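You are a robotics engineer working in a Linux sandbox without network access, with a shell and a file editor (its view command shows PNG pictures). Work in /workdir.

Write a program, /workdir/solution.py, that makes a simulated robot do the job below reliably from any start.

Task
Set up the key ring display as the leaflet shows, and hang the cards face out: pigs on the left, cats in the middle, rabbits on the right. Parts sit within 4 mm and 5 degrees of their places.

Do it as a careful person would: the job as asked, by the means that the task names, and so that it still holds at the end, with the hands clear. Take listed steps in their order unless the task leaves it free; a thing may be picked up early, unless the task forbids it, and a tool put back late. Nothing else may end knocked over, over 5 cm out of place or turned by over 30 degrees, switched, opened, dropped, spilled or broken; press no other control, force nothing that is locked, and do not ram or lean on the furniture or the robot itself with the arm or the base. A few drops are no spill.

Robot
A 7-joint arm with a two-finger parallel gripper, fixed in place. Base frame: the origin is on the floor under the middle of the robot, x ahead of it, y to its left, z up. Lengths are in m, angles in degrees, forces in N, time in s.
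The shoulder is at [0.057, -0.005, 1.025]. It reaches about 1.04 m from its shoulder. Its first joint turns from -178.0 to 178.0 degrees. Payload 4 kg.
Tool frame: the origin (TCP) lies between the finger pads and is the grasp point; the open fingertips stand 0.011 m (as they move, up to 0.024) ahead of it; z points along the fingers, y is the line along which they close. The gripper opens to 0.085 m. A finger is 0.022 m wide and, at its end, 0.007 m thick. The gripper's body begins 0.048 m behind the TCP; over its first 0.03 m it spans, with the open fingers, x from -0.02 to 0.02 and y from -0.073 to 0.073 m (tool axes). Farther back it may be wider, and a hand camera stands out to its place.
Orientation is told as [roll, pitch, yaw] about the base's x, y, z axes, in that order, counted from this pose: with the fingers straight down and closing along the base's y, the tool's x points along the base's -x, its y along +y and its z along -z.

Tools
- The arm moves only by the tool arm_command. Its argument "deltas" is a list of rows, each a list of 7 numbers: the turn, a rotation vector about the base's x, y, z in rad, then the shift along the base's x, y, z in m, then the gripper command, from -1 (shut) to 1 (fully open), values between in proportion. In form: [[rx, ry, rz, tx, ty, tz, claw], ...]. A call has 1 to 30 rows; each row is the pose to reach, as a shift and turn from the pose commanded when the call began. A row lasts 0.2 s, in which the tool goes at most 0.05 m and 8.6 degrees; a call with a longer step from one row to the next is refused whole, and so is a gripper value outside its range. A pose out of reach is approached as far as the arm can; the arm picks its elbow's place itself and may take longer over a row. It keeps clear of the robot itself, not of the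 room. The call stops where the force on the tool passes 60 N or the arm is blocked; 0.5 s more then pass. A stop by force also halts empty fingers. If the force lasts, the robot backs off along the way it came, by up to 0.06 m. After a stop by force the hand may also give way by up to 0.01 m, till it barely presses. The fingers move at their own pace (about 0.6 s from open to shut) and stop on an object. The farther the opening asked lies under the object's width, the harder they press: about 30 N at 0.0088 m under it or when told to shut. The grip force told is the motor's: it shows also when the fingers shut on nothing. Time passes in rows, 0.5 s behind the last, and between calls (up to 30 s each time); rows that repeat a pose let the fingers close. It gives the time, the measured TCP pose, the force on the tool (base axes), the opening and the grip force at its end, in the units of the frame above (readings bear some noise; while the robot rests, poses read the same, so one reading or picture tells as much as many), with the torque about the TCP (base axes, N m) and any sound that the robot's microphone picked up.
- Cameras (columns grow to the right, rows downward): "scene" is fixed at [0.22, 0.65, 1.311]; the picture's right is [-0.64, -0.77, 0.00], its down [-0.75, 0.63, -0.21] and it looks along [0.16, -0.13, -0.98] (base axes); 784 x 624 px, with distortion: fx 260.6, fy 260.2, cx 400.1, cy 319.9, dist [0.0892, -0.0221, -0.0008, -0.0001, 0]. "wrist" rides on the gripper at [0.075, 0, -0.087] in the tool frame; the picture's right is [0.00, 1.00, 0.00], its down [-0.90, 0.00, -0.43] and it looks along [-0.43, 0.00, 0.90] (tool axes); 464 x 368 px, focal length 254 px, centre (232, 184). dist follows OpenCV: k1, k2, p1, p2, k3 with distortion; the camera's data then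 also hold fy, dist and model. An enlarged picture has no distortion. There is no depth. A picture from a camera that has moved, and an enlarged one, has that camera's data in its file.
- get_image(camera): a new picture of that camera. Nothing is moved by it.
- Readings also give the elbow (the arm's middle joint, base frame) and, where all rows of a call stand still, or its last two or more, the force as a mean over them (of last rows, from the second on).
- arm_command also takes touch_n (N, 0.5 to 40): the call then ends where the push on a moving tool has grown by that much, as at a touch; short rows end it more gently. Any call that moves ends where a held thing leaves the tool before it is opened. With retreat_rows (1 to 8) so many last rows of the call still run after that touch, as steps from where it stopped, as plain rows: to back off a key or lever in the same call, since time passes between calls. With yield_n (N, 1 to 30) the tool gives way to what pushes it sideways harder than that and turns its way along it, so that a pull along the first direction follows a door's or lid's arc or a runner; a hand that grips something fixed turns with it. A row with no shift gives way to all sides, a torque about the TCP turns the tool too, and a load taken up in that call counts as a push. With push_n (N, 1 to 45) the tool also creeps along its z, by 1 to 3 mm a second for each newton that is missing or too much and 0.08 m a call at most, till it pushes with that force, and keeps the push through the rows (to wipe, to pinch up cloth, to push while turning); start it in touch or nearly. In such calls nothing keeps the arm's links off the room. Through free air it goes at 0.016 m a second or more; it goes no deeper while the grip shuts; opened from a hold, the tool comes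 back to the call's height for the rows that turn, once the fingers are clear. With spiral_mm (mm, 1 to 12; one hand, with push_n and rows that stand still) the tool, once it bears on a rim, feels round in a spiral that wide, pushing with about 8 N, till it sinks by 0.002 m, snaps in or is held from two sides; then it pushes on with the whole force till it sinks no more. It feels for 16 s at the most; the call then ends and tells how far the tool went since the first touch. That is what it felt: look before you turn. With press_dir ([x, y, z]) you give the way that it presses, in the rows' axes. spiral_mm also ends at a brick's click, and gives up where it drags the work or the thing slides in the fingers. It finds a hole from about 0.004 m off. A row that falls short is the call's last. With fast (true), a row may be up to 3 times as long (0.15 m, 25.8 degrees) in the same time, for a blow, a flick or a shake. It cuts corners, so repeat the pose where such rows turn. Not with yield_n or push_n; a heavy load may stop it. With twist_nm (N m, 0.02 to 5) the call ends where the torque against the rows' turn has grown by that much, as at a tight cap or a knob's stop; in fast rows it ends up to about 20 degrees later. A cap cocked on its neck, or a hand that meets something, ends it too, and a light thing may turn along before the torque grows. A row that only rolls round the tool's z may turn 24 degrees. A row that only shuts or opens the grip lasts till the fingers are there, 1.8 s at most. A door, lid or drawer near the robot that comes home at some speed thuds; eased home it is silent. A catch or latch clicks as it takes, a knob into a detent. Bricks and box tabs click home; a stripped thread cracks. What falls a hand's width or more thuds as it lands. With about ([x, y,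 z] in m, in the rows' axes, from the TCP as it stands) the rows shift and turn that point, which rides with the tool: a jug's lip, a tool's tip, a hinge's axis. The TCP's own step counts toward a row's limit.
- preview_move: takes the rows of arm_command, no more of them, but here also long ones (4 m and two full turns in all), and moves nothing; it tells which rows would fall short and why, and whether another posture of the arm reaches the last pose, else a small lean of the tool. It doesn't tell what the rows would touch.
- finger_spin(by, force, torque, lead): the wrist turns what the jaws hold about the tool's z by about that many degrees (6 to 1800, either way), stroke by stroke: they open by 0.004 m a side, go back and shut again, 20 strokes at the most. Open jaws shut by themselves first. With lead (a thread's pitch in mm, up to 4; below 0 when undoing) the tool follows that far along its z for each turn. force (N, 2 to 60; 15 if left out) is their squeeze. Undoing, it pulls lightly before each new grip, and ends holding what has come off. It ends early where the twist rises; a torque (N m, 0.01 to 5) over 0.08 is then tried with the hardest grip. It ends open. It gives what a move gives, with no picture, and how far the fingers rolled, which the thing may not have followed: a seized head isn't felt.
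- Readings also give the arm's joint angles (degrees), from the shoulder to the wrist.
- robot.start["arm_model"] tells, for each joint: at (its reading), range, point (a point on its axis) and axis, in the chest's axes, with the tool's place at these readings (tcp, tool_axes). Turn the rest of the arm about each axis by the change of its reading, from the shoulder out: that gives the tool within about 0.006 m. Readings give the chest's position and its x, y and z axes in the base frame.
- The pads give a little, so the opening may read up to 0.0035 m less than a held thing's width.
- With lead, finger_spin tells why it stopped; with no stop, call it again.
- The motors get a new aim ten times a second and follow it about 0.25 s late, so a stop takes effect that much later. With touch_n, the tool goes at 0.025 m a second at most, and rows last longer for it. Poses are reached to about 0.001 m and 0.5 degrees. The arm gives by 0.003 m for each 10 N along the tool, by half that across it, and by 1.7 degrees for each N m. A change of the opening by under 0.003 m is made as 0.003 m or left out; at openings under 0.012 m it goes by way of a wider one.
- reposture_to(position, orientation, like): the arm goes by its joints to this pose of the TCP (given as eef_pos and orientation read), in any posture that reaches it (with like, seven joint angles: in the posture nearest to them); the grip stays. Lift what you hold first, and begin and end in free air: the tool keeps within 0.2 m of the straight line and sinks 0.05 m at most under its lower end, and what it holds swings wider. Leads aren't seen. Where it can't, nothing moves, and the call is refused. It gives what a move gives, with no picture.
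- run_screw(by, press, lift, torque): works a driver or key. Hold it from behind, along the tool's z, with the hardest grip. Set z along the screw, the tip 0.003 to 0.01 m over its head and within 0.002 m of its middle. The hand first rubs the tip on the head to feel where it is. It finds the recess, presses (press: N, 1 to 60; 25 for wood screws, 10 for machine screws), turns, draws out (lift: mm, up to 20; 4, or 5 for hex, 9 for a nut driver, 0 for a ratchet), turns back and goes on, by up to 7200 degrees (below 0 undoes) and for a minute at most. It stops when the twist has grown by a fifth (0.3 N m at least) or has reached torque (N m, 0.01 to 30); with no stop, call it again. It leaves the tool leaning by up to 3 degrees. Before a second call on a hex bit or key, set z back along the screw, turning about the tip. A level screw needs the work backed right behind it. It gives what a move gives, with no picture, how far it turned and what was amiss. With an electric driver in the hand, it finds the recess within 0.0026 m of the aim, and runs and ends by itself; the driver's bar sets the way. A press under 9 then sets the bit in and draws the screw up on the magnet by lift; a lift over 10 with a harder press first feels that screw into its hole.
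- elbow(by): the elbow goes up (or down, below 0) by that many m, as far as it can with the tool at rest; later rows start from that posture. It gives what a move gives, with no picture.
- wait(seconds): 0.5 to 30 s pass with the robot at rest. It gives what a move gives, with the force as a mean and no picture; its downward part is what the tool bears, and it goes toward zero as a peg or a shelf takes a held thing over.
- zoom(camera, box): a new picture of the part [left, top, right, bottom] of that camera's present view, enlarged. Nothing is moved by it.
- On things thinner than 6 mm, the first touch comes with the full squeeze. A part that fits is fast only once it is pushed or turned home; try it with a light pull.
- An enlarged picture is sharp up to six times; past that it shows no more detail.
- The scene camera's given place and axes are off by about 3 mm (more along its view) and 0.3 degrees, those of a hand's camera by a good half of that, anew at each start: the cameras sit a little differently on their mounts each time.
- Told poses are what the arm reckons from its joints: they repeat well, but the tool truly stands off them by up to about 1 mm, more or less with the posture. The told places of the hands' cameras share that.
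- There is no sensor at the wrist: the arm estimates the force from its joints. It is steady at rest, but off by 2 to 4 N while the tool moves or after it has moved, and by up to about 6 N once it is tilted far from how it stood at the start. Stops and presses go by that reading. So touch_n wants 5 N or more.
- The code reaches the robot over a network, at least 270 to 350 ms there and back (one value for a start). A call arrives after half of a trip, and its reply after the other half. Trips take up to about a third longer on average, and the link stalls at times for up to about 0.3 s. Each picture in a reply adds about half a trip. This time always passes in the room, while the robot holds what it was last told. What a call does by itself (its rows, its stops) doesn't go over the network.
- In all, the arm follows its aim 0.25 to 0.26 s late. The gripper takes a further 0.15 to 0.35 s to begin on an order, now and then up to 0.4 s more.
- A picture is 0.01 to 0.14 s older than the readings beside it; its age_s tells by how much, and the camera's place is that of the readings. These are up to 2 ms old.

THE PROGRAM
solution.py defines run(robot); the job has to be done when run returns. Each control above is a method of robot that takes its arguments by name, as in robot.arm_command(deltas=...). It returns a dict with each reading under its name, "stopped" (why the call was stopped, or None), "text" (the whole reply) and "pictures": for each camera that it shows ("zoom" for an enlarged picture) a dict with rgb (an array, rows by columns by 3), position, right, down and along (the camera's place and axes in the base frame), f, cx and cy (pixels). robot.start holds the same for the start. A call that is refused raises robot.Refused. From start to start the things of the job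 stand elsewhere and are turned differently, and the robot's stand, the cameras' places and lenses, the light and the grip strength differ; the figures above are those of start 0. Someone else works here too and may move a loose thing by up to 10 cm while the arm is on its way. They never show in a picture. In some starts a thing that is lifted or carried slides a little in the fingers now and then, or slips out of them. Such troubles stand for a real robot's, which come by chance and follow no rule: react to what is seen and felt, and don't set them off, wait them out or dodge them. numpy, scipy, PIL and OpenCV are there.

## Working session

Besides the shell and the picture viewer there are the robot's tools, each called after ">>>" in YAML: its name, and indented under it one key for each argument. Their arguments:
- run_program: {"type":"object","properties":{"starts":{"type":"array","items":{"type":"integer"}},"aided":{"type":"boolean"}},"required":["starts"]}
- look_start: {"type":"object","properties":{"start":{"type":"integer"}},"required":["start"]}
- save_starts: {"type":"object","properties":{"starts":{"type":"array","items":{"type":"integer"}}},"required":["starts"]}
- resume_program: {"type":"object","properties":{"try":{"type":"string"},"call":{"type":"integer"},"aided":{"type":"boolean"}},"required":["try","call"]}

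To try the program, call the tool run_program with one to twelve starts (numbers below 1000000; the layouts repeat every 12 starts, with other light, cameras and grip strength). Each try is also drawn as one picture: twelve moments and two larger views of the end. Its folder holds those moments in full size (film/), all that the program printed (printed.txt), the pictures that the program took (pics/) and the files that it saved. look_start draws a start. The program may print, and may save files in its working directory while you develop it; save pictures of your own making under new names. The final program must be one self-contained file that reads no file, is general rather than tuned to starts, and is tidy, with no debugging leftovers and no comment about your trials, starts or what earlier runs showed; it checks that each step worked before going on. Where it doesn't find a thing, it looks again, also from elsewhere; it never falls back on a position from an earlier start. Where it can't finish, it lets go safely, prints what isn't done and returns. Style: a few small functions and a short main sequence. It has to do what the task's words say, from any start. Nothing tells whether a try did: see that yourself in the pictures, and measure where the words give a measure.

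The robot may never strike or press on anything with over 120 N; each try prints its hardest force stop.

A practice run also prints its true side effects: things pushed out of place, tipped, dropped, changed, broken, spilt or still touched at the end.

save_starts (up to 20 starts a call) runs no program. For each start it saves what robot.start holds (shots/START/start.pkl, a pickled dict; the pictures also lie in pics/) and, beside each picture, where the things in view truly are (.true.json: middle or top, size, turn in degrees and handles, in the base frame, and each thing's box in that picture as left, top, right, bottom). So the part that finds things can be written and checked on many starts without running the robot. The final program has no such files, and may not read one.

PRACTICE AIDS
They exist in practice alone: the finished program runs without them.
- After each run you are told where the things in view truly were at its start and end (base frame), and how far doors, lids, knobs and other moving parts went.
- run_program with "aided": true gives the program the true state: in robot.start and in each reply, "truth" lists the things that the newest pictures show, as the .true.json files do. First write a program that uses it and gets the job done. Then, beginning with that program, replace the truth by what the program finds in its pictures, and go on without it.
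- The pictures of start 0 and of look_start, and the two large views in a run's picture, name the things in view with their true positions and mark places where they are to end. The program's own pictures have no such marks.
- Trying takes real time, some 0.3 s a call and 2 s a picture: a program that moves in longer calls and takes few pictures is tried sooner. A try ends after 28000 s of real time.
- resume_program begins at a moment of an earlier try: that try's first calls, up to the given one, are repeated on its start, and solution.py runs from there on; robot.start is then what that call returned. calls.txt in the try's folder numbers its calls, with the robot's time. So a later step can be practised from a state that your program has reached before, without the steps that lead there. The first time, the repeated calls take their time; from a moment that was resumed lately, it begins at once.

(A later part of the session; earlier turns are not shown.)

```bash
cd /workdir && wc -l src/*.py && ls runs | tail -8
```

```text
   163 src/a_geometry.py
    86 src/b_kinematics.py
   162 src/c_motion.py
   107 src/d_shapes.py
   132 src/e_kit.py
   272 src/f_vision.py
   141 src/g_bench.py
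   113 src/h_camera.py
   261 src/i_plan.py
   250 src/j_look.py
   218 src/k_handle.py
   110 src/l_job.py
  2015 total
044_start5
045_start5
046_start5
047_start5
048_start5
049_start5
050_start5
051_start5
```

```bash
cd /workdir && cat src/k_handle.py
```

```text
# ---------------------------------------------------------------- handling

GOOD_ENOUGH = 5.0


class Handler:
    """Picks things up and puts them in their places."""

    def __init__(self, eyes):
        self.eyes, self.arm, self.camera, self.bench = eyes, eyes.arm, eyes.camera, eyes.bench
        self.width, self.misses, self.jolts = OPEN, {}, 0

    def plan_pick(self, things, goals):
        """The thing, grip and tool pose with which one of the things gets to a goal best, or None."""
        best = (np.inf, None)
        for with_rests in (False, True):
            for thing in things:
                costs, tools = grip_costs(self.bench, self.camera, thing, place_of(self.bench, thing), GRIPS[thing.kind], False)
                if np.isfinite(costs).any():
                    costs += stages(self.bench, self.camera, thing, goals, rests(self.bench, thing) if with_rests else [])[1]
                    k = costs.argmin()
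                    best = min(best, (costs[k], (thing, GRIPS[thing.kind][k], tools[k])), key=lambda pair: pair[0])
            if best[0] < GOOD_ENOUGH:
                break
        return best[1]

    def plan_put(self, goals):
        """The best place to go on to with the held thing as it sits in the fingers, and the tool pose there."""
        thing, grip = self.arm.held, Grip(inv(self.arm.hold), self.width, 0)
        for with_rests in (False, True):
            between = rests(self.bench, thing) if with_rests else []
            costs, tools = zip(*[grip_costs(self.bench, self.camera, thing, place, [grip], True) for place in goals + between])
            costs = np.ravel(costs) + np.minimum(stages(self.bench, self.camera, thing, goals, between)[0], 50)
            if costs.min() < GOOD_ENOUGH:
                break
        if np.isinf(costs.min()):
            raise Trouble(f"there is no place for the {thing.kind.shape.name} as it is held")
        return (goals + between)[costs.argmin()], tools[costs.argmin()][0]

    def pick(self, thing, grip, tool):
        """Take a thing and lift it out. Nothing is taken where a close look shows that the grip won't do."""
        arm, bench = self.arm, self.bench
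        (back,), (lifted,) = hand_way(place_of(bench, thing), tool[None])
        arm.fingers(grip.width + PLAY)
        arm.travel(back[-1], bench.obstacles(), [tool, lifted[-1]])
        relative, views = inv(thing.pose) @ tool, []
        for mm in (3, 1):
            views.append(self.eyes.close_up(thing))
            moved, place = refit(thing, views, mm), place_of(bench, thing)
            if moved > 8 * MM or np.isinf(grip_costs(bench, self.camera, thing, place, [grip], False)[0][0]):
                return
            tool = shift(-Z * min(self.misses.get(thing, 0), 3) * 0.6 * MM) @ thing.pose @ relative
            arm.go(tool @ at(z=-28))
        if not (arm.feel(tool, tool[:3, 2], 4 * MM) or apart(arm.tool, tool)[0] < 3 * MM) or not self.grasp(thing, grip):
            self.misses[thing] = self.misses.get(thing, 0) + 1
            self.withdraw(thing.kind)
            raise Trouble(f"the {thing.kind.shape.name} could not be taken")
        if arm.line(shift(place.out * (place.depth + HANDLING[thing.kind].lift * MM)) @ arm.tool, 8 * MM):
            raise Trouble(f"the {thing.kind.shape.name} did not come out")
        self.eyes.check_hold()

    def grasp(self, thing, grip):
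        """Close the fingers on a thing. Gives whether they hold it."""
        self.width = grip.width
        self.arm.fingers(grip.width - HANDLING[thing.kind].squeeze * MM)
        if -4 * MM < self.arm.width - grip.width < 2.5 * MM and self.arm.reply["gripper_force"] > 2:
            thing.pose, self.arm.gripped = self.arm.tool @ inv(grip.pose), self.arm.width
            self.arm.take(thing)
        return self.arm.held is thing

    def withdraw(self, kind):
        """Let go, and draw the hand back."""
        self.arm.held = None
        self.arm.fingers(self.width + PLAY)
        self.arm.line(self.arm.tool @ at(z=-HANDLING[kind].back), 8 * MM)

    def tool_at(self, place, gap):
        """The tool pose with which the held thing is out of the mouth of a place by gap."""
        return shift((place.depth + gap) * place.out) @ place.turned_like(self.arm.held.pose) @ inv(self.arm.hold)

    def short_of(self, place):
        """How far the held thing still has to go into a place."""
        return (origin(self.arm.held.pose) - origin(place.pose)) @ place.out

    def lower(self, place, aside):
        """Bring the held thing into a place, feeling its way. Gives whether it got there."""
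        legs = [(-5 * MM, MM), (4 * MM - place.depth, 5 * MM)] * (place.depth > 0.012)
        legs += [(-place.depth - HANDLING[place.kind].press * MM, MM)]
        all(self.arm.feel(shift(aside) @ self.tool_at(place, gap), -place.out, 1.2 * pace) for gap, pace in legs)
        return self.short_of(place) < min(0.45 * place.depth or 1, 5 * MM)

    def push(self, place):
        """Push the held peg into its hole, with a light grip that lets it turn into line. The display gives way before
        the arm feels it, so the camera watches each step. Gives whether the peg got there."""
        self.eyes.follow_place(place)
        stood = origin(place.pose)
        for stop in np.array([10.2, 7.5, 3, 0.4] + [-0.7, -1.8] * (not self.loaded_pegs())) * MM:
            if self.short_of(place) > stop + 0.5 * MM:
                self.arm.line(shift(-max(self.short_of(place) - stop, MM) * place.out) @ self.arm.tool, 1.2 * MM, touch_n=12)
                self.eyes.follow_place(place)
                FITLOG(None, 'push left %.1f yield %.1f' % (self.short_of(place) / MM, (stood - origin(place.pose)) @ place.out / MM), *[0] * 5)
            if (stood - origin(place.pose)) @ place.out > 1.1 * MM:
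                break
        return self.short_of(place) < 3 * MM

    def loaded_pegs(self):
        return [step.mouths[0][0] for step in self.bench.placed if step.kind in CARDS]

    def reseat(self, step):
        """Take a peg that has worked loose under its card by the tip, raise that, and push it home again."""
        arm, peg, place = self.arm, self.bench.placed[step], located(self.bench, step)
        costs, tools = grip_costs(self.bench, self.camera, peg, place, GRIPS[PEG], True)
        grip, relative = GRIPS[PEG][costs.argmin()], inv(place.pose) @ tools[costs.argmin()]
        arm.fingers(grip.width + PLAY)
        arm.travel(place.pose @ relative @ at(z=-40), self.eyes.obstacles(), [place.pose @ relative])
        self.eyes.follow_place(place)
        peg.pose = place.pose @ at(y=-2, z=1) @ turn(X, 7)
        refit(peg, [self.eyes.close_up(peg)], 2)
        FITLOG(None, 'peg at %s' % (origin(inv(place.pose) @ peg.pose @ at(z=25)) / MM).round(1), *[0] * 5)
        tip = origin(peg.pose @ at(z=25)) - origin(place.pose @ at(z=25))
        arm.go(shift(tip) @ place.pose @ relative, 8 * MM)
        arm.fingers(grip.width - 2.2 * MM)
        self.width, peg.pose, arm.gripped = grip.width, shift(tip) @ place.pose, arm.width
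        arm.take(self.bench.placed.pop(step))
        FITLOG(None, FINE(arm.robot, 'gripped'), *[0] * 5)
        arm.line(shift(self.short_of(place) * place.out - MM * place.pose[:3, 1]) @ place.pose @ inv(arm.hold), 1.5 * MM)
        FITLOG(None, FINE(arm.robot, 'raised'), *[0] * 5)
        self.push(place)
        FITLOG(None, FINE(arm.robot, 'pushed'), *[0] * 5)
        self.withdraw(PEG)
        self.bench.placed[step] = peg
        FITLOG(None, FINE(arm.robot, 'left'), *[0] * 5)

    def insert(self, place, miss):
        """Try to bring the held thing into a place, aiming so far to the side that the camera judges worst."""
        aside = miss * unit(np.cross(self.arm.tool[:3, 1], place.out) + 0.25 * rng.normal(size=3))
        aside -= (aside @ place.out) * place.out
        self.arm.go(shift(aside) @ self.tool_at(place, 9 * MM))
        self.eyes.check_hold()
        self.arm.go(shift(aside) @ self.tool_at(place, 4 * MM))
        if place.kind is not PEG or place.out[2] > 0.9:
            return self.lower(place, aside)
        firm = self.arm.asked
        self.arm.fingers(self.width - 2.2 * MM)
        if self.push(place):
            return True
        self.arm.fingers(firm)
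        return False

    def put(self, place, tool):
        """Set the held thing into a place. It stays in the hand where it has slid so that the way has to be planned anew."""
        arm, thing = self.arm, self.arm.held
        (back,), (lifted,) = hand_way(place, tool[None])
        arm.travel(lifted[-1], self.eyes.obstacles(), [tool, back[-1]])
        if self.eyes.check_hold() > 4 * MM:
            return
        for miss in np.array([0, 1.3, -1.3, 0.3, 2.6, -2.6]) * MM:
            self.eyes.check_mouths(place)
            if self.insert(place, miss):
                break
            arm.line(self.tool_at(place, HANDLING[thing.kind].lift * MM), 5 * MM)
        else:
            raise Trouble(f"the {thing.kind.shape.name} did not go in")
        self.withdraw(thing.kind)
        self.eyes.check_seat(thing, place)

    def bring(self, things, goals):
        """Take one of the things to one of the goals, by way of rests if need be. Gives the thing, or None if none
        can be gripped."""
        arm = self.arm
        if arm.held and arm.held not in things:
            self.park(arm.held)
        for _ in range(16):
            if arm.held:
                things, (place, tool) = [arm.held], self.plan_put(goals)
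                self.put(place, tool)
                if place in goals and not arm.held:
                    return things[0]
            else:
                if things[0].kind is HEADER:
                    self.eyes.inspect(things[0])
                plan = self.plan_pick(things, goals)
                if not plan:
                    return None
                self.pick(*plan)
        raise Trouble(f"the {things[0].kind.shape.name} does not get to its place")

    def park(self, thing, shunned=NO_BOXES):
        """Put a thing out of the way. Gives whether that could be done."""
        places = rests(self.bench, thing, shunned)
        return bool(places and self.bring([thing], places))

    def loose(self, kinds=GRIPS):
        return [thing for thing in self.bench.things if thing.kind in kinds and thing not in self.bench.placed.values()]

    def free(self, things):
        """Move away a loose neighbour that keeps the hand from these things."""
        middles = np.array([origin(thing.pose) for thing in things])
        zones = shift(middles) @ box(160, 160, 400)
        others = [other for other in self.loose() if other not in things and clearance(other.boxes[None], zones)[0] < 0]
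        others.sort(key=lambda other: clearance(other.boxes[None], all_boxes(things), 0.1)[0])
        if not any(self.park(other, zones) for other in others):
            raise Trouble(f"the {things[0].kind.shape.name} can't be reached")

    def carry_out(self, step):
        """Do one step of the leaflet."""
        for _ in range(4):
            things = self.loose([step.kind])
            if not things:
                raise Trouble(f"a {step.kind.shape.name} is not to be seen")
            done = self.bring(things, [located(self.bench, step)])
            if done:
                self.bench.placed[step] = done
                return
            self.free(things)
        raise Trouble(f"the {step.kind.shape.name} can't be reached")
```

```bash
cd /workdir && cat src/j_look.py src/l_job.py
```

```text
# ---------------------------------------------------------------- looking

UNKNOWN = np.array([box(1000, 500, (0, 110)), box(1300, (200, 450), (0, 280))])
DISPLAY_FRONT = products(at(x=np.arange(-120, 121, 60)), at(z=np.arange(0, 241, 60)), at(y=-50))


def surface_of(thing, most=60):
    """Some points on a thing, and the normals times areas that go with them."""
    spots = thing.kind.shape.spots
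    spots = spots[rng.permutation(len(spots))[:most]]
    return apply(thing.pose, spots[:, 0]), spots[:, 1] @ thing.pose[:3, :3].T


def legibility(header, view):
    """How much the view looks like the text "little charms", upright on the front of a header at this pose."""
    x, z = np.meshgrid(np.arange(-80, 80.1, 1), np.arange(-20, 20.1, 1))
    points = np.stack([x, np.full(x.shape, -7.5), z], -1).reshape(-1, 3) * MM
    seen = view.sees(HEADER.shape, header, points).reshape(x.shape)
    letters, ascenders, gap = np.abs(z) < 6, np.abs(z - 10.5) < 2, (np.abs(z) < 6) & (np.abs(x + 16) < 4)
    if seen[letters].mean() < 0.4 or unit(origin(header) - view.eye) @ header[:3, 1] < 0.25:
        return 0
    light = view.features[2].take(view.project(header[None], points)[1][0]).reshape(x.shape)
    ink = seen & (light > np.percentile(light[seen], 35) + 0.25)

    def inked(zone):
        return ink[zone].sum() / max(seen[zone].sum(), 1)

    upright = 2 * (inked(ascenders) - inked(ascenders[::-1, ::-1])) - inked(gap) + inked(gap[::-1, ::-1])
    return inked(letters) + upright - 3 * max(inked(z > 15), inked(z < -15)) - 0.05


class Lookout:
    """Keeps what is known of the bench up to date, with the hand's camera."""

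    def __init__(self, arm):
        self.arm, self.camera, self.surveys = arm, HandCamera(arm), 0
        self.bench = Bench(board_frame(arm.robot.start["pictures"]["scene"]))

    def obstacles(self):
        return self.bench.obstacles(self.arm.held)

    def close_up(self, thing, points=None):
        return self.camera.close_up(thing.corners if points is None else points, self.bench.boxes(thing, part="screens"))

    def best_views(self, tools, points, areas, least_room):
        """Those of these tool poses from which a surface shows, the best first."""
        arm, screens = self.arm, self.bench.boxes(self.arm.held, part="screens")
        (joints, effort), obstacles = efforts(tools[:, None]), np.concatenate([self.obstacles(), STAND])
        worth = -0.1 * effort.min(1) - 0.3 * apart(tools, arm.tool)[0] - 0.001 * apart(tools, arm.tool)[1]
        bodies = np.concatenate([tools[:, None] @ arm.boxes(), arm_boxes(joints[np.arange(len(tools)), effort.argmin(1)])], 1)
        possible = np.isfinite(worth) & (clearance(bodies, obstacles) >= least_room)
        sight = np.array([self.camera.sight(tool, points, areas, np.concatenate([screens, tool @ arm.screens()]))
                          for tool in tools[possible]])
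        order = np.argsort(-worth[possible] - sight / sight.max(initial=0.01))
        return tools[possible][order[sight[order] > 0.03]]

    def visit(self, points, areas, count=400):
        """Go to where a surface shows well. Gives whether there is such a place."""
        ways = unit(unit(rng.normal(size=(count, 3)) * [1, 1, 0]) - Z * np.tan(rng.uniform(0.5, 1.5, (count, 1))))
        distances = np.maximum(1.3 * np.ptp(points, axis=0).max(), 0.17) + rng.uniform(0, 0.12, (count, 1))
        tools = self.camera.aimed(points.mean(0), ways, distances, rng.normal(size=(count, 3)))
        return any(self.arm.reach(tool, self.obstacles()) for tool in self.best_views(tools, points, areas, 0.03)[:5])

    def inspect(self, thing, mm=3):
        """Look closely at a thing from where it shows well."""
        if thing.kind is HEADER:
            return self.read(thing, mm)
        self.visit(*surface_of(thing))
        return refit(thing, [self.close_up(thing)], mm)

    def read(self, header, mm):
        """Look at the faces of the header till its text shows, to tell which way it stands."""
        views, moved = [], 0
        for face in sorted(header.pose @ HALF_TURNS[::3], key=lambda T: T[:3, 1] @ (SHOULDER - origin(T))):
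            points = origin(face @ products(at(x=np.arange(-100, 101, 25)), at(y=-7.5, z=np.array([-6, 12]))))
            if self.visit(points, np.tile(-face[:3, 1], (len(points), 1))):
                views.append(self.close_up(header))
                moved += refit(header, views, mm)
                scores = [sum(legibility(T, view) for view in views) for T in header.pose @ HALF_TURNS]
                header.pose = header.pose @ HALF_TURNS[np.argmax(scores)]
                if max(scores) > 0.3:
                    break
        return moved

    def check_hold(self):
        """See how the held thing sits in the fingers. Gives how far that has changed."""
        arm, thing = self.arm, self.arm.held
        wobble = HANDLING[thing.kind].wobble
        spreads = [np.append(np.radians([wobble, angle, wobble]), np.array([mm, 0.4, mm]) * MM)
                   for angle, mm in ((0.4, 1), (2, 4), (10, 10))]
        moved = track(thing, thing.kind, [self.close_up(thing)], spreads, arm.tool[:3, :3])
        arm.take(thing)
        return moved

    def peek(self, holder, point, out, count=300):
        """Shift the hand till it has a good view of a mouth, and take that view."""
        across = facing(out, X + 0.3 * Y + 0.1 * Z, origin(holder.pose @ shift(point)))
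        ring = origin(across @ SPINS[::2] @ at(x=13, z=1))
        steps = rng.normal(size=(count, 6)) * rng.uniform(0, 1, (count, 1)) * np.repeat([0.25, 0.06], 3)
        tools = nudged(self.arm.tool, steps)
        ways = nudged(self.arm.tool, steps[:, None] * np.array([[0.25], [0.5], [0.75]]))
        room = clearance((ways[:, :, None] @ self.arm.boxes()).reshape(count, -1, 4, 4), self.obstacles())
        for tool in self.best_views(tools[room > 8 * MM], ring, np.tile(out, (len(ring), 1)), 8 * MM)[:1]:
            self.arm.go(tool)
        return self.close_up(holder, apply(across, CORNERS * [0.04, 0.04, 0]))

    def follow(self, point, mm=2.5):
        """See from here where the display stands. Where it tips, it is taken to have shifted as it has at the point."""
        parts, whole = self.bench.display()
        local = inv(whole.pose) @ shift(point)
        views = [self.camera.close_up(whole.corners, self.bench.boxes(*parts, part="screens"))]
        track(whole, in_sight(whole, views), views, [slack(whole.kind, mm) * factor for factor in (1, 2, 4)])
        self.bench.stand(shift(origin(whole.pose @ local) - origin(level(whole.pose) @ local)) @ level(whole.pose))

    def follow_place(self, place):
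        """Move a place in the display along with the display."""
        if place.drawn in STEPS:
            self.follow(origin(place.pose))
            place.pose = located(self.bench, place.drawn).pose

    def check_mouths(self, place):
        """Look at the mouths of a place from two sides, and move the place to where they are."""
        start = self.arm.tool
        self.follow_place(place)
        for holder, point in place.mouths:
            views = [self.close_up(holder), self.peek(holder, point, place.out)]
            self.arm.go(start)
            refit(holder, views, 1.3)
            place.pose = located(self.bench, place.drawn).pose

    def check_seat(self, thing, place):
        """See that a thing which has been let go at a place has stayed there."""
        thing.pose = landing(thing.kind, place.pose)
        if not place.mouths:
            self.inspect(thing, 6)
            return
        self.follow_place(place)
        thing.pose = place.pose
        refit(thing, [self.close_up(thing)], 1.2 if thing.kind is PEG else 2)
        if not place.has(thing):
            raise Trouble(f"the {thing.kind.shape.name} does not sit right")

    def stations(self, middle):
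        """Tool poses from which a part of the bench shows, ever farther from the plainest."""
        spread = np.linspace(0.5 * min(self.surveys, 1), 1.5, 40)
        a, b, up, yaw, tilt = rng.normal(size=(5, 40)) * np.array([[40], [50], [15], [25], [8]]) * spread
        eyes = self.bench.frame @ at(middle + a, b - 110, 480 + up) @ turn(Z, 90 + yaw) @ turn(Y, tilt - 30) @ turn(X, 180)
        tools = eyes @ shift(-origin(self.camera.lens))
        return tools[efforts(tools[:, None])[1].min(1) < 2]

    def survey(self):
        """Take pictures of the whole bench, and of the display from its front."""
        arm, bench, pictures = self.arm, self.bench, []
        for middle in (380, 80, -250):
            if any(arm.reach(tool, np.concatenate([self.obstacles(), bench.frame @ UNKNOWN])) for tool in self.stations(middle)[:8]):
                pictures.append(self.camera.wide_picture())
        if not pictures:
            raise Trouble("the arm found no way to look at the bench")
        if self.camera.white is None:
            self.camera.calibrate(white_of([picture["rgb"] for picture in pictures]))
        if len(bench.placed) > 3:
            front = bench.placed[STEPS[0]].pose @ DISPLAY_FRONT
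            if self.visit(origin(front), -front[:, :3, 1]):
                pictures.append(self.camera.wide_picture())
        self.surveys += 1
        return [self.camera.view(picture, arm.screens()) for picture in pictures]

    def confirm(self, thing, views, parts=()):
        """Whether a known thing, made of these parts, is still about where it was, as far as the views can tell."""
        for view in views:
            view.screen(self.bench.boxes(thing, self.arm.held, *parts, part="screens"))
        before = thing.pose
        try:
            if agreement(thing.kind, before, views)[2] > 0.02 and refit(thing, views, 2) < 3 * MM:
                thing.pose = before
        except Trouble:
            return False
        return True

    def still_there(self, step):
        """Whether a close look shows the part of a step in the display."""
        part = self.bench.placed[step]
        for _ in range(2):
            try:
                self.visit(*surface_of(part))
                self.check_seat(part, located(self.bench, step))
                return True
            except Trouble:
                part.pose = located(self.bench, step).pose
        return False

    def check_display(self, views):
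        """Find the display again, and strike off the parts that have left it: any that holds no later one, and
        that the views don't bear out."""
        bench, (parts, whole) = self.bench, self.bench.display()
        if not self.confirm(whole, views, parts):
            found = bench.search(PLINTH, views)
            whole.pose = bench.one(PLINTH).pose if found is None else found
        bench.stand(level(whole.pose))
        for step in reversed(STEPS[1:]):
            if step in bench.placed and not any(earlier is step for later in bench.placed for earlier, _ in later.mouths):
                part = bench.placed[step]
                for view in views:
                    view.screen(bench.boxes(part, self.arm.held, part="screens"))
                edges, colour, share = agreement(part.kind, part.pose, views)
                if not (min(edges, colour) > 0.6 and share > 0.05 or self.still_there(step)):
                    bench.things.remove(bench.placed.pop(step))

    def take_stock(self, views):
        """Keep the things that are still there, and find the others: first where they belong, then anywhere."""
        bench = self.bench
        sure = [self.arm.held, *bench.placed.values()]
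        known, bench.things = [thing for thing in bench.things if thing in sure or self.confirm(thing, views)], []
        for view in views:
            view.screen(NO_BOXES)
        for thing in known:
            bench.add(thing, [] if thing is self.arm.held else views)
        for kind in PACKING:
            bench.find(kind, bench.homes(kind), views, leeway(0.1, 1, 4, 2))
        bench.frame = frame_through([bench.one(kind).pose for kind in PACKING])
        for kind in (HEADER, PANEL, POST, PEG, *CARDS, FINIAL):
            bench.find(kind, bench.homes(kind), views, leeway(2 if kind in CARDS else 1, 1, 2, 1))
        for kind in bench.missing():
            if len(bench.placed) > 0 and kind in GRIPS:
                bench.find(kind, np.array([place.pose for place in places_for(bench, kind, STEPS)]), views, slack(kind, 3))
            for _ in range(kind.count + 1):
                found = bench.search(kind, views) if kind in bench.missing() else None
                if found is not None:
                    bench.add(Thing(kind, settled(kind, found)), views)

    def look_over(self):
        """Find all things on the bench, from more places if need be, and see which steps are done."""
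        bench = self.bench
        for attempt in range(3):
            views = self.survey()
            if len(bench.placed) == 1:
                bench.placed.clear()
            if bench.placed and not attempt:
                self.check_display(views)
            self.take_stock(views)
            if not bench.missing():
                break
        bench.placed[STEPS[0]] = bench.one(PLINTH)
        for step in STEPS[1:]:
            for thing in bench.all(step.kind):
                if thing not in (self.arm.held, *bench.placed.values()) and located(bench, step).has(thing):
                    bench.placed.setdefault(step, thing)
        bench.stand(level(bench.one(PLINTH).pose))


# ---------------------------------------------------------------- setting the plinth

WALL = 29.3 * MM
WALL_GRIPS = products(at(np.array([-110, 110]), 42.8), facing(-Z, X), HALF_TURNS[::3], shift(-Z * fingertip(WALL)))


def plinth_goal(bench):
    """Between the holders, facing the robot, where the hand gets at the display from the front and from above."""
    return bench.frame @ at(0, origin(inv(bench.frame) @ shift(SHOULDER))[1] / MM + 545, 15)


def drag_ways(bench, count=300):
    """Ways to slide the plinth to its goal, the best first: four poses each, and the loose things that are in the way."""
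    plinth = bench.one(PLINTH)
    start = level(plinth.pose)
    whole = step_between(start, plinth_goal(bench)) * [0, 0, 1, 1, 1, 0]
    knots = whole * np.sort(np.append(rng.uniform(0, 1, (count, 2)), [[0, 1]] * count, 1))[..., None]
    knots[:, 1:3] += rng.normal(size=(count, 2, 6)) * rng.uniform(0, 1, (count, 1, 1)) * [0, 0, 0.5, 0.06, 0.08, 0]
    ways = nudged(start, np.linspace(knots[:, :-1], knots[:, 1:], 20, axis=2).reshape(count, -1, 6))
    bodies, others = ways @ PLINTH.shape.boxes[0], [thing for thing in bench.things if thing is not plinth]
    room = np.array([clearance(bodies, thing.boxes) for thing in others]).T
    hit = room < np.array([min(0.012, clearance(bodies[:1, :1], thing.boxes)[0] - MM) for thing in others])
    cost = np.abs(np.diff(knots, axis=1)).sum(1) @ [0, 0, 0.3, 1, 1, 0] + 8 * (0.03 - np.maximum(room, 0.012)).sum(1)
    cost += hit @ [1 if thing.kind in GRIPS else 100 for thing in others]
    overhang = np.abs(origin(inv(bench.frame) @ ways)[..., 1])
    cost += 100 * (overhang.max(1) > np.maximum(overhang[:, 0] + MM, 0.14))
    return [(nudged(start, knots[k]), list(itertools.compress(others, hit[k]))) for k in np.argsort(cost) if cost[k] < 100]


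def drag_plan(bench):
    """The best way for the plinth that the arm can follow: its poses, the grip, and what has to be cleared away first."""
    for knots, in_the_way in drag_ways(bench)[:40]:
        way = np.concatenate([knots[:1]] + [straight(A, B, 8 * MM, 3) for A, B in zip(knots, knots[1:])])
        tools = way[None, ::3] @ WALL_GRIPS[:, None]
        room = clearance((tools[:, :, None] @ hand_boxes(WALL + 0.012)).reshape(len(tools), -1, 4, 4),
                         bench.boxes(bench.one(PLINTH), *in_the_way))
        cost = efforts(tools)[1].min(1) + np.where(room > 4 * MM, 30 * (0.03 - room), np.inf)
        if cost.min() < 3:
            return way, WALL_GRIPS[cost.argmin()], in_the_way
    raise Trouble("there is no way for the plinth")


def drag(hands, way, grip):
    """Slide the plinth along a way by the back wall of one of its sockets."""
    arm, eyes, plinth = hands.arm, hands.eyes, hands.bench.one(PLINTH)
    arm.fingers(WALL + 0.012)
    arm.travel(way[0] @ grip @ at(z=-70), eyes.obstacles(), way[::6] @ grip)
    refit(plinth, [eyes.close_up(plinth)], 3)
    if apart(plinth.pose, way[0])[0] > 8 * MM:
        return
    tools = level(plinth.pose) @ inv(way[0]) @ way @ grip
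    arm.go(tools[0] @ at(z=-25))
    hands.width = WALL + 5 * MM
    if arm.feel(tools[0], -Z, 4 * MM) and hands.grasp(plinth, Grip(grip, WALL, 0)):
        arm.follow(tools[1:], touch_n=20)
    hands.withdraw(PLINTH)
    eyes.inspect(plinth, 8)


def set_plinth(hands):
    """Slide the bare plinth to where the display is to stand."""
    bench = hands.bench
    if hands.arm.held:
        hands.park(hands.arm.held)
    for _ in range(8):
        distance, angle = apart(level(bench.one(PLINTH).pose), plinth_goal(bench))
        if distance < 0.012 and angle < 4:
            return
        way, grip, in_the_way = drag_plan(bench)
        zone = np.concatenate([way[::4] @ box(310, 145, 60), [way[-1] @ box(330, (-150, 80), 60)]])
        if not in_the_way:
            drag(hands, way, grip)
        elif not any(hands.park(thing, zone) for thing in in_the_way):
            raise Trouble("the plinth's way can't be cleared")
    raise Trouble("the plinth does not get to its place")


# ---------------------------------------------------------------- the job

def back_off(hands):
    """After a trouble: forget what has been lost, and take the hand into free air."""
    hands.bench.things = [thing for thing in hands.bench.things if not thing.lost]
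    arm, obstacles = hands.arm, hands.eyes.obstacles()
    ways = unit(np.array([Z, -arm.tool[:3, 2], Z - arm.tool[:3, 2], *(rng.normal(size=(30, 3)) + Z)]))
    tools = shift(ways[:, None] * np.array([[0.01], [0.03], [0.06]])) @ arm.tool
    room = clearance(tools.reshape(-1, 1, 4, 4) @ arm.boxes(), obstacles).reshape(len(ways), -1)
    if clearance(arm.tool @ arm.boxes()[None], obstacles)[0] < 0.015:
        arm.line(tools[room.sum(1).argmax(), -1], 4 * MM, touch_n=15)


def undone(bench):
    return [step for step in STEPS if step not in bench.placed]


def run(robot):
    hands = Handler(Lookout(Arm(robot)))
    for _ in range(25):
        try:
            hands.eyes.look_over()
            if not undone(hands.bench):
                print("The display is set up.")
                return
            if len(hands.bench.placed) == 1:
                set_plinth(hands)
            for step in undone(hands.bench):
                hands.carry_out(step)
        except Trouble as trouble:
            print("Trouble:", trouble)
            back_off(hands)
    print("Not done:", ", ".join(step.kind.shape.name for step in undone(hands.bench)))
```

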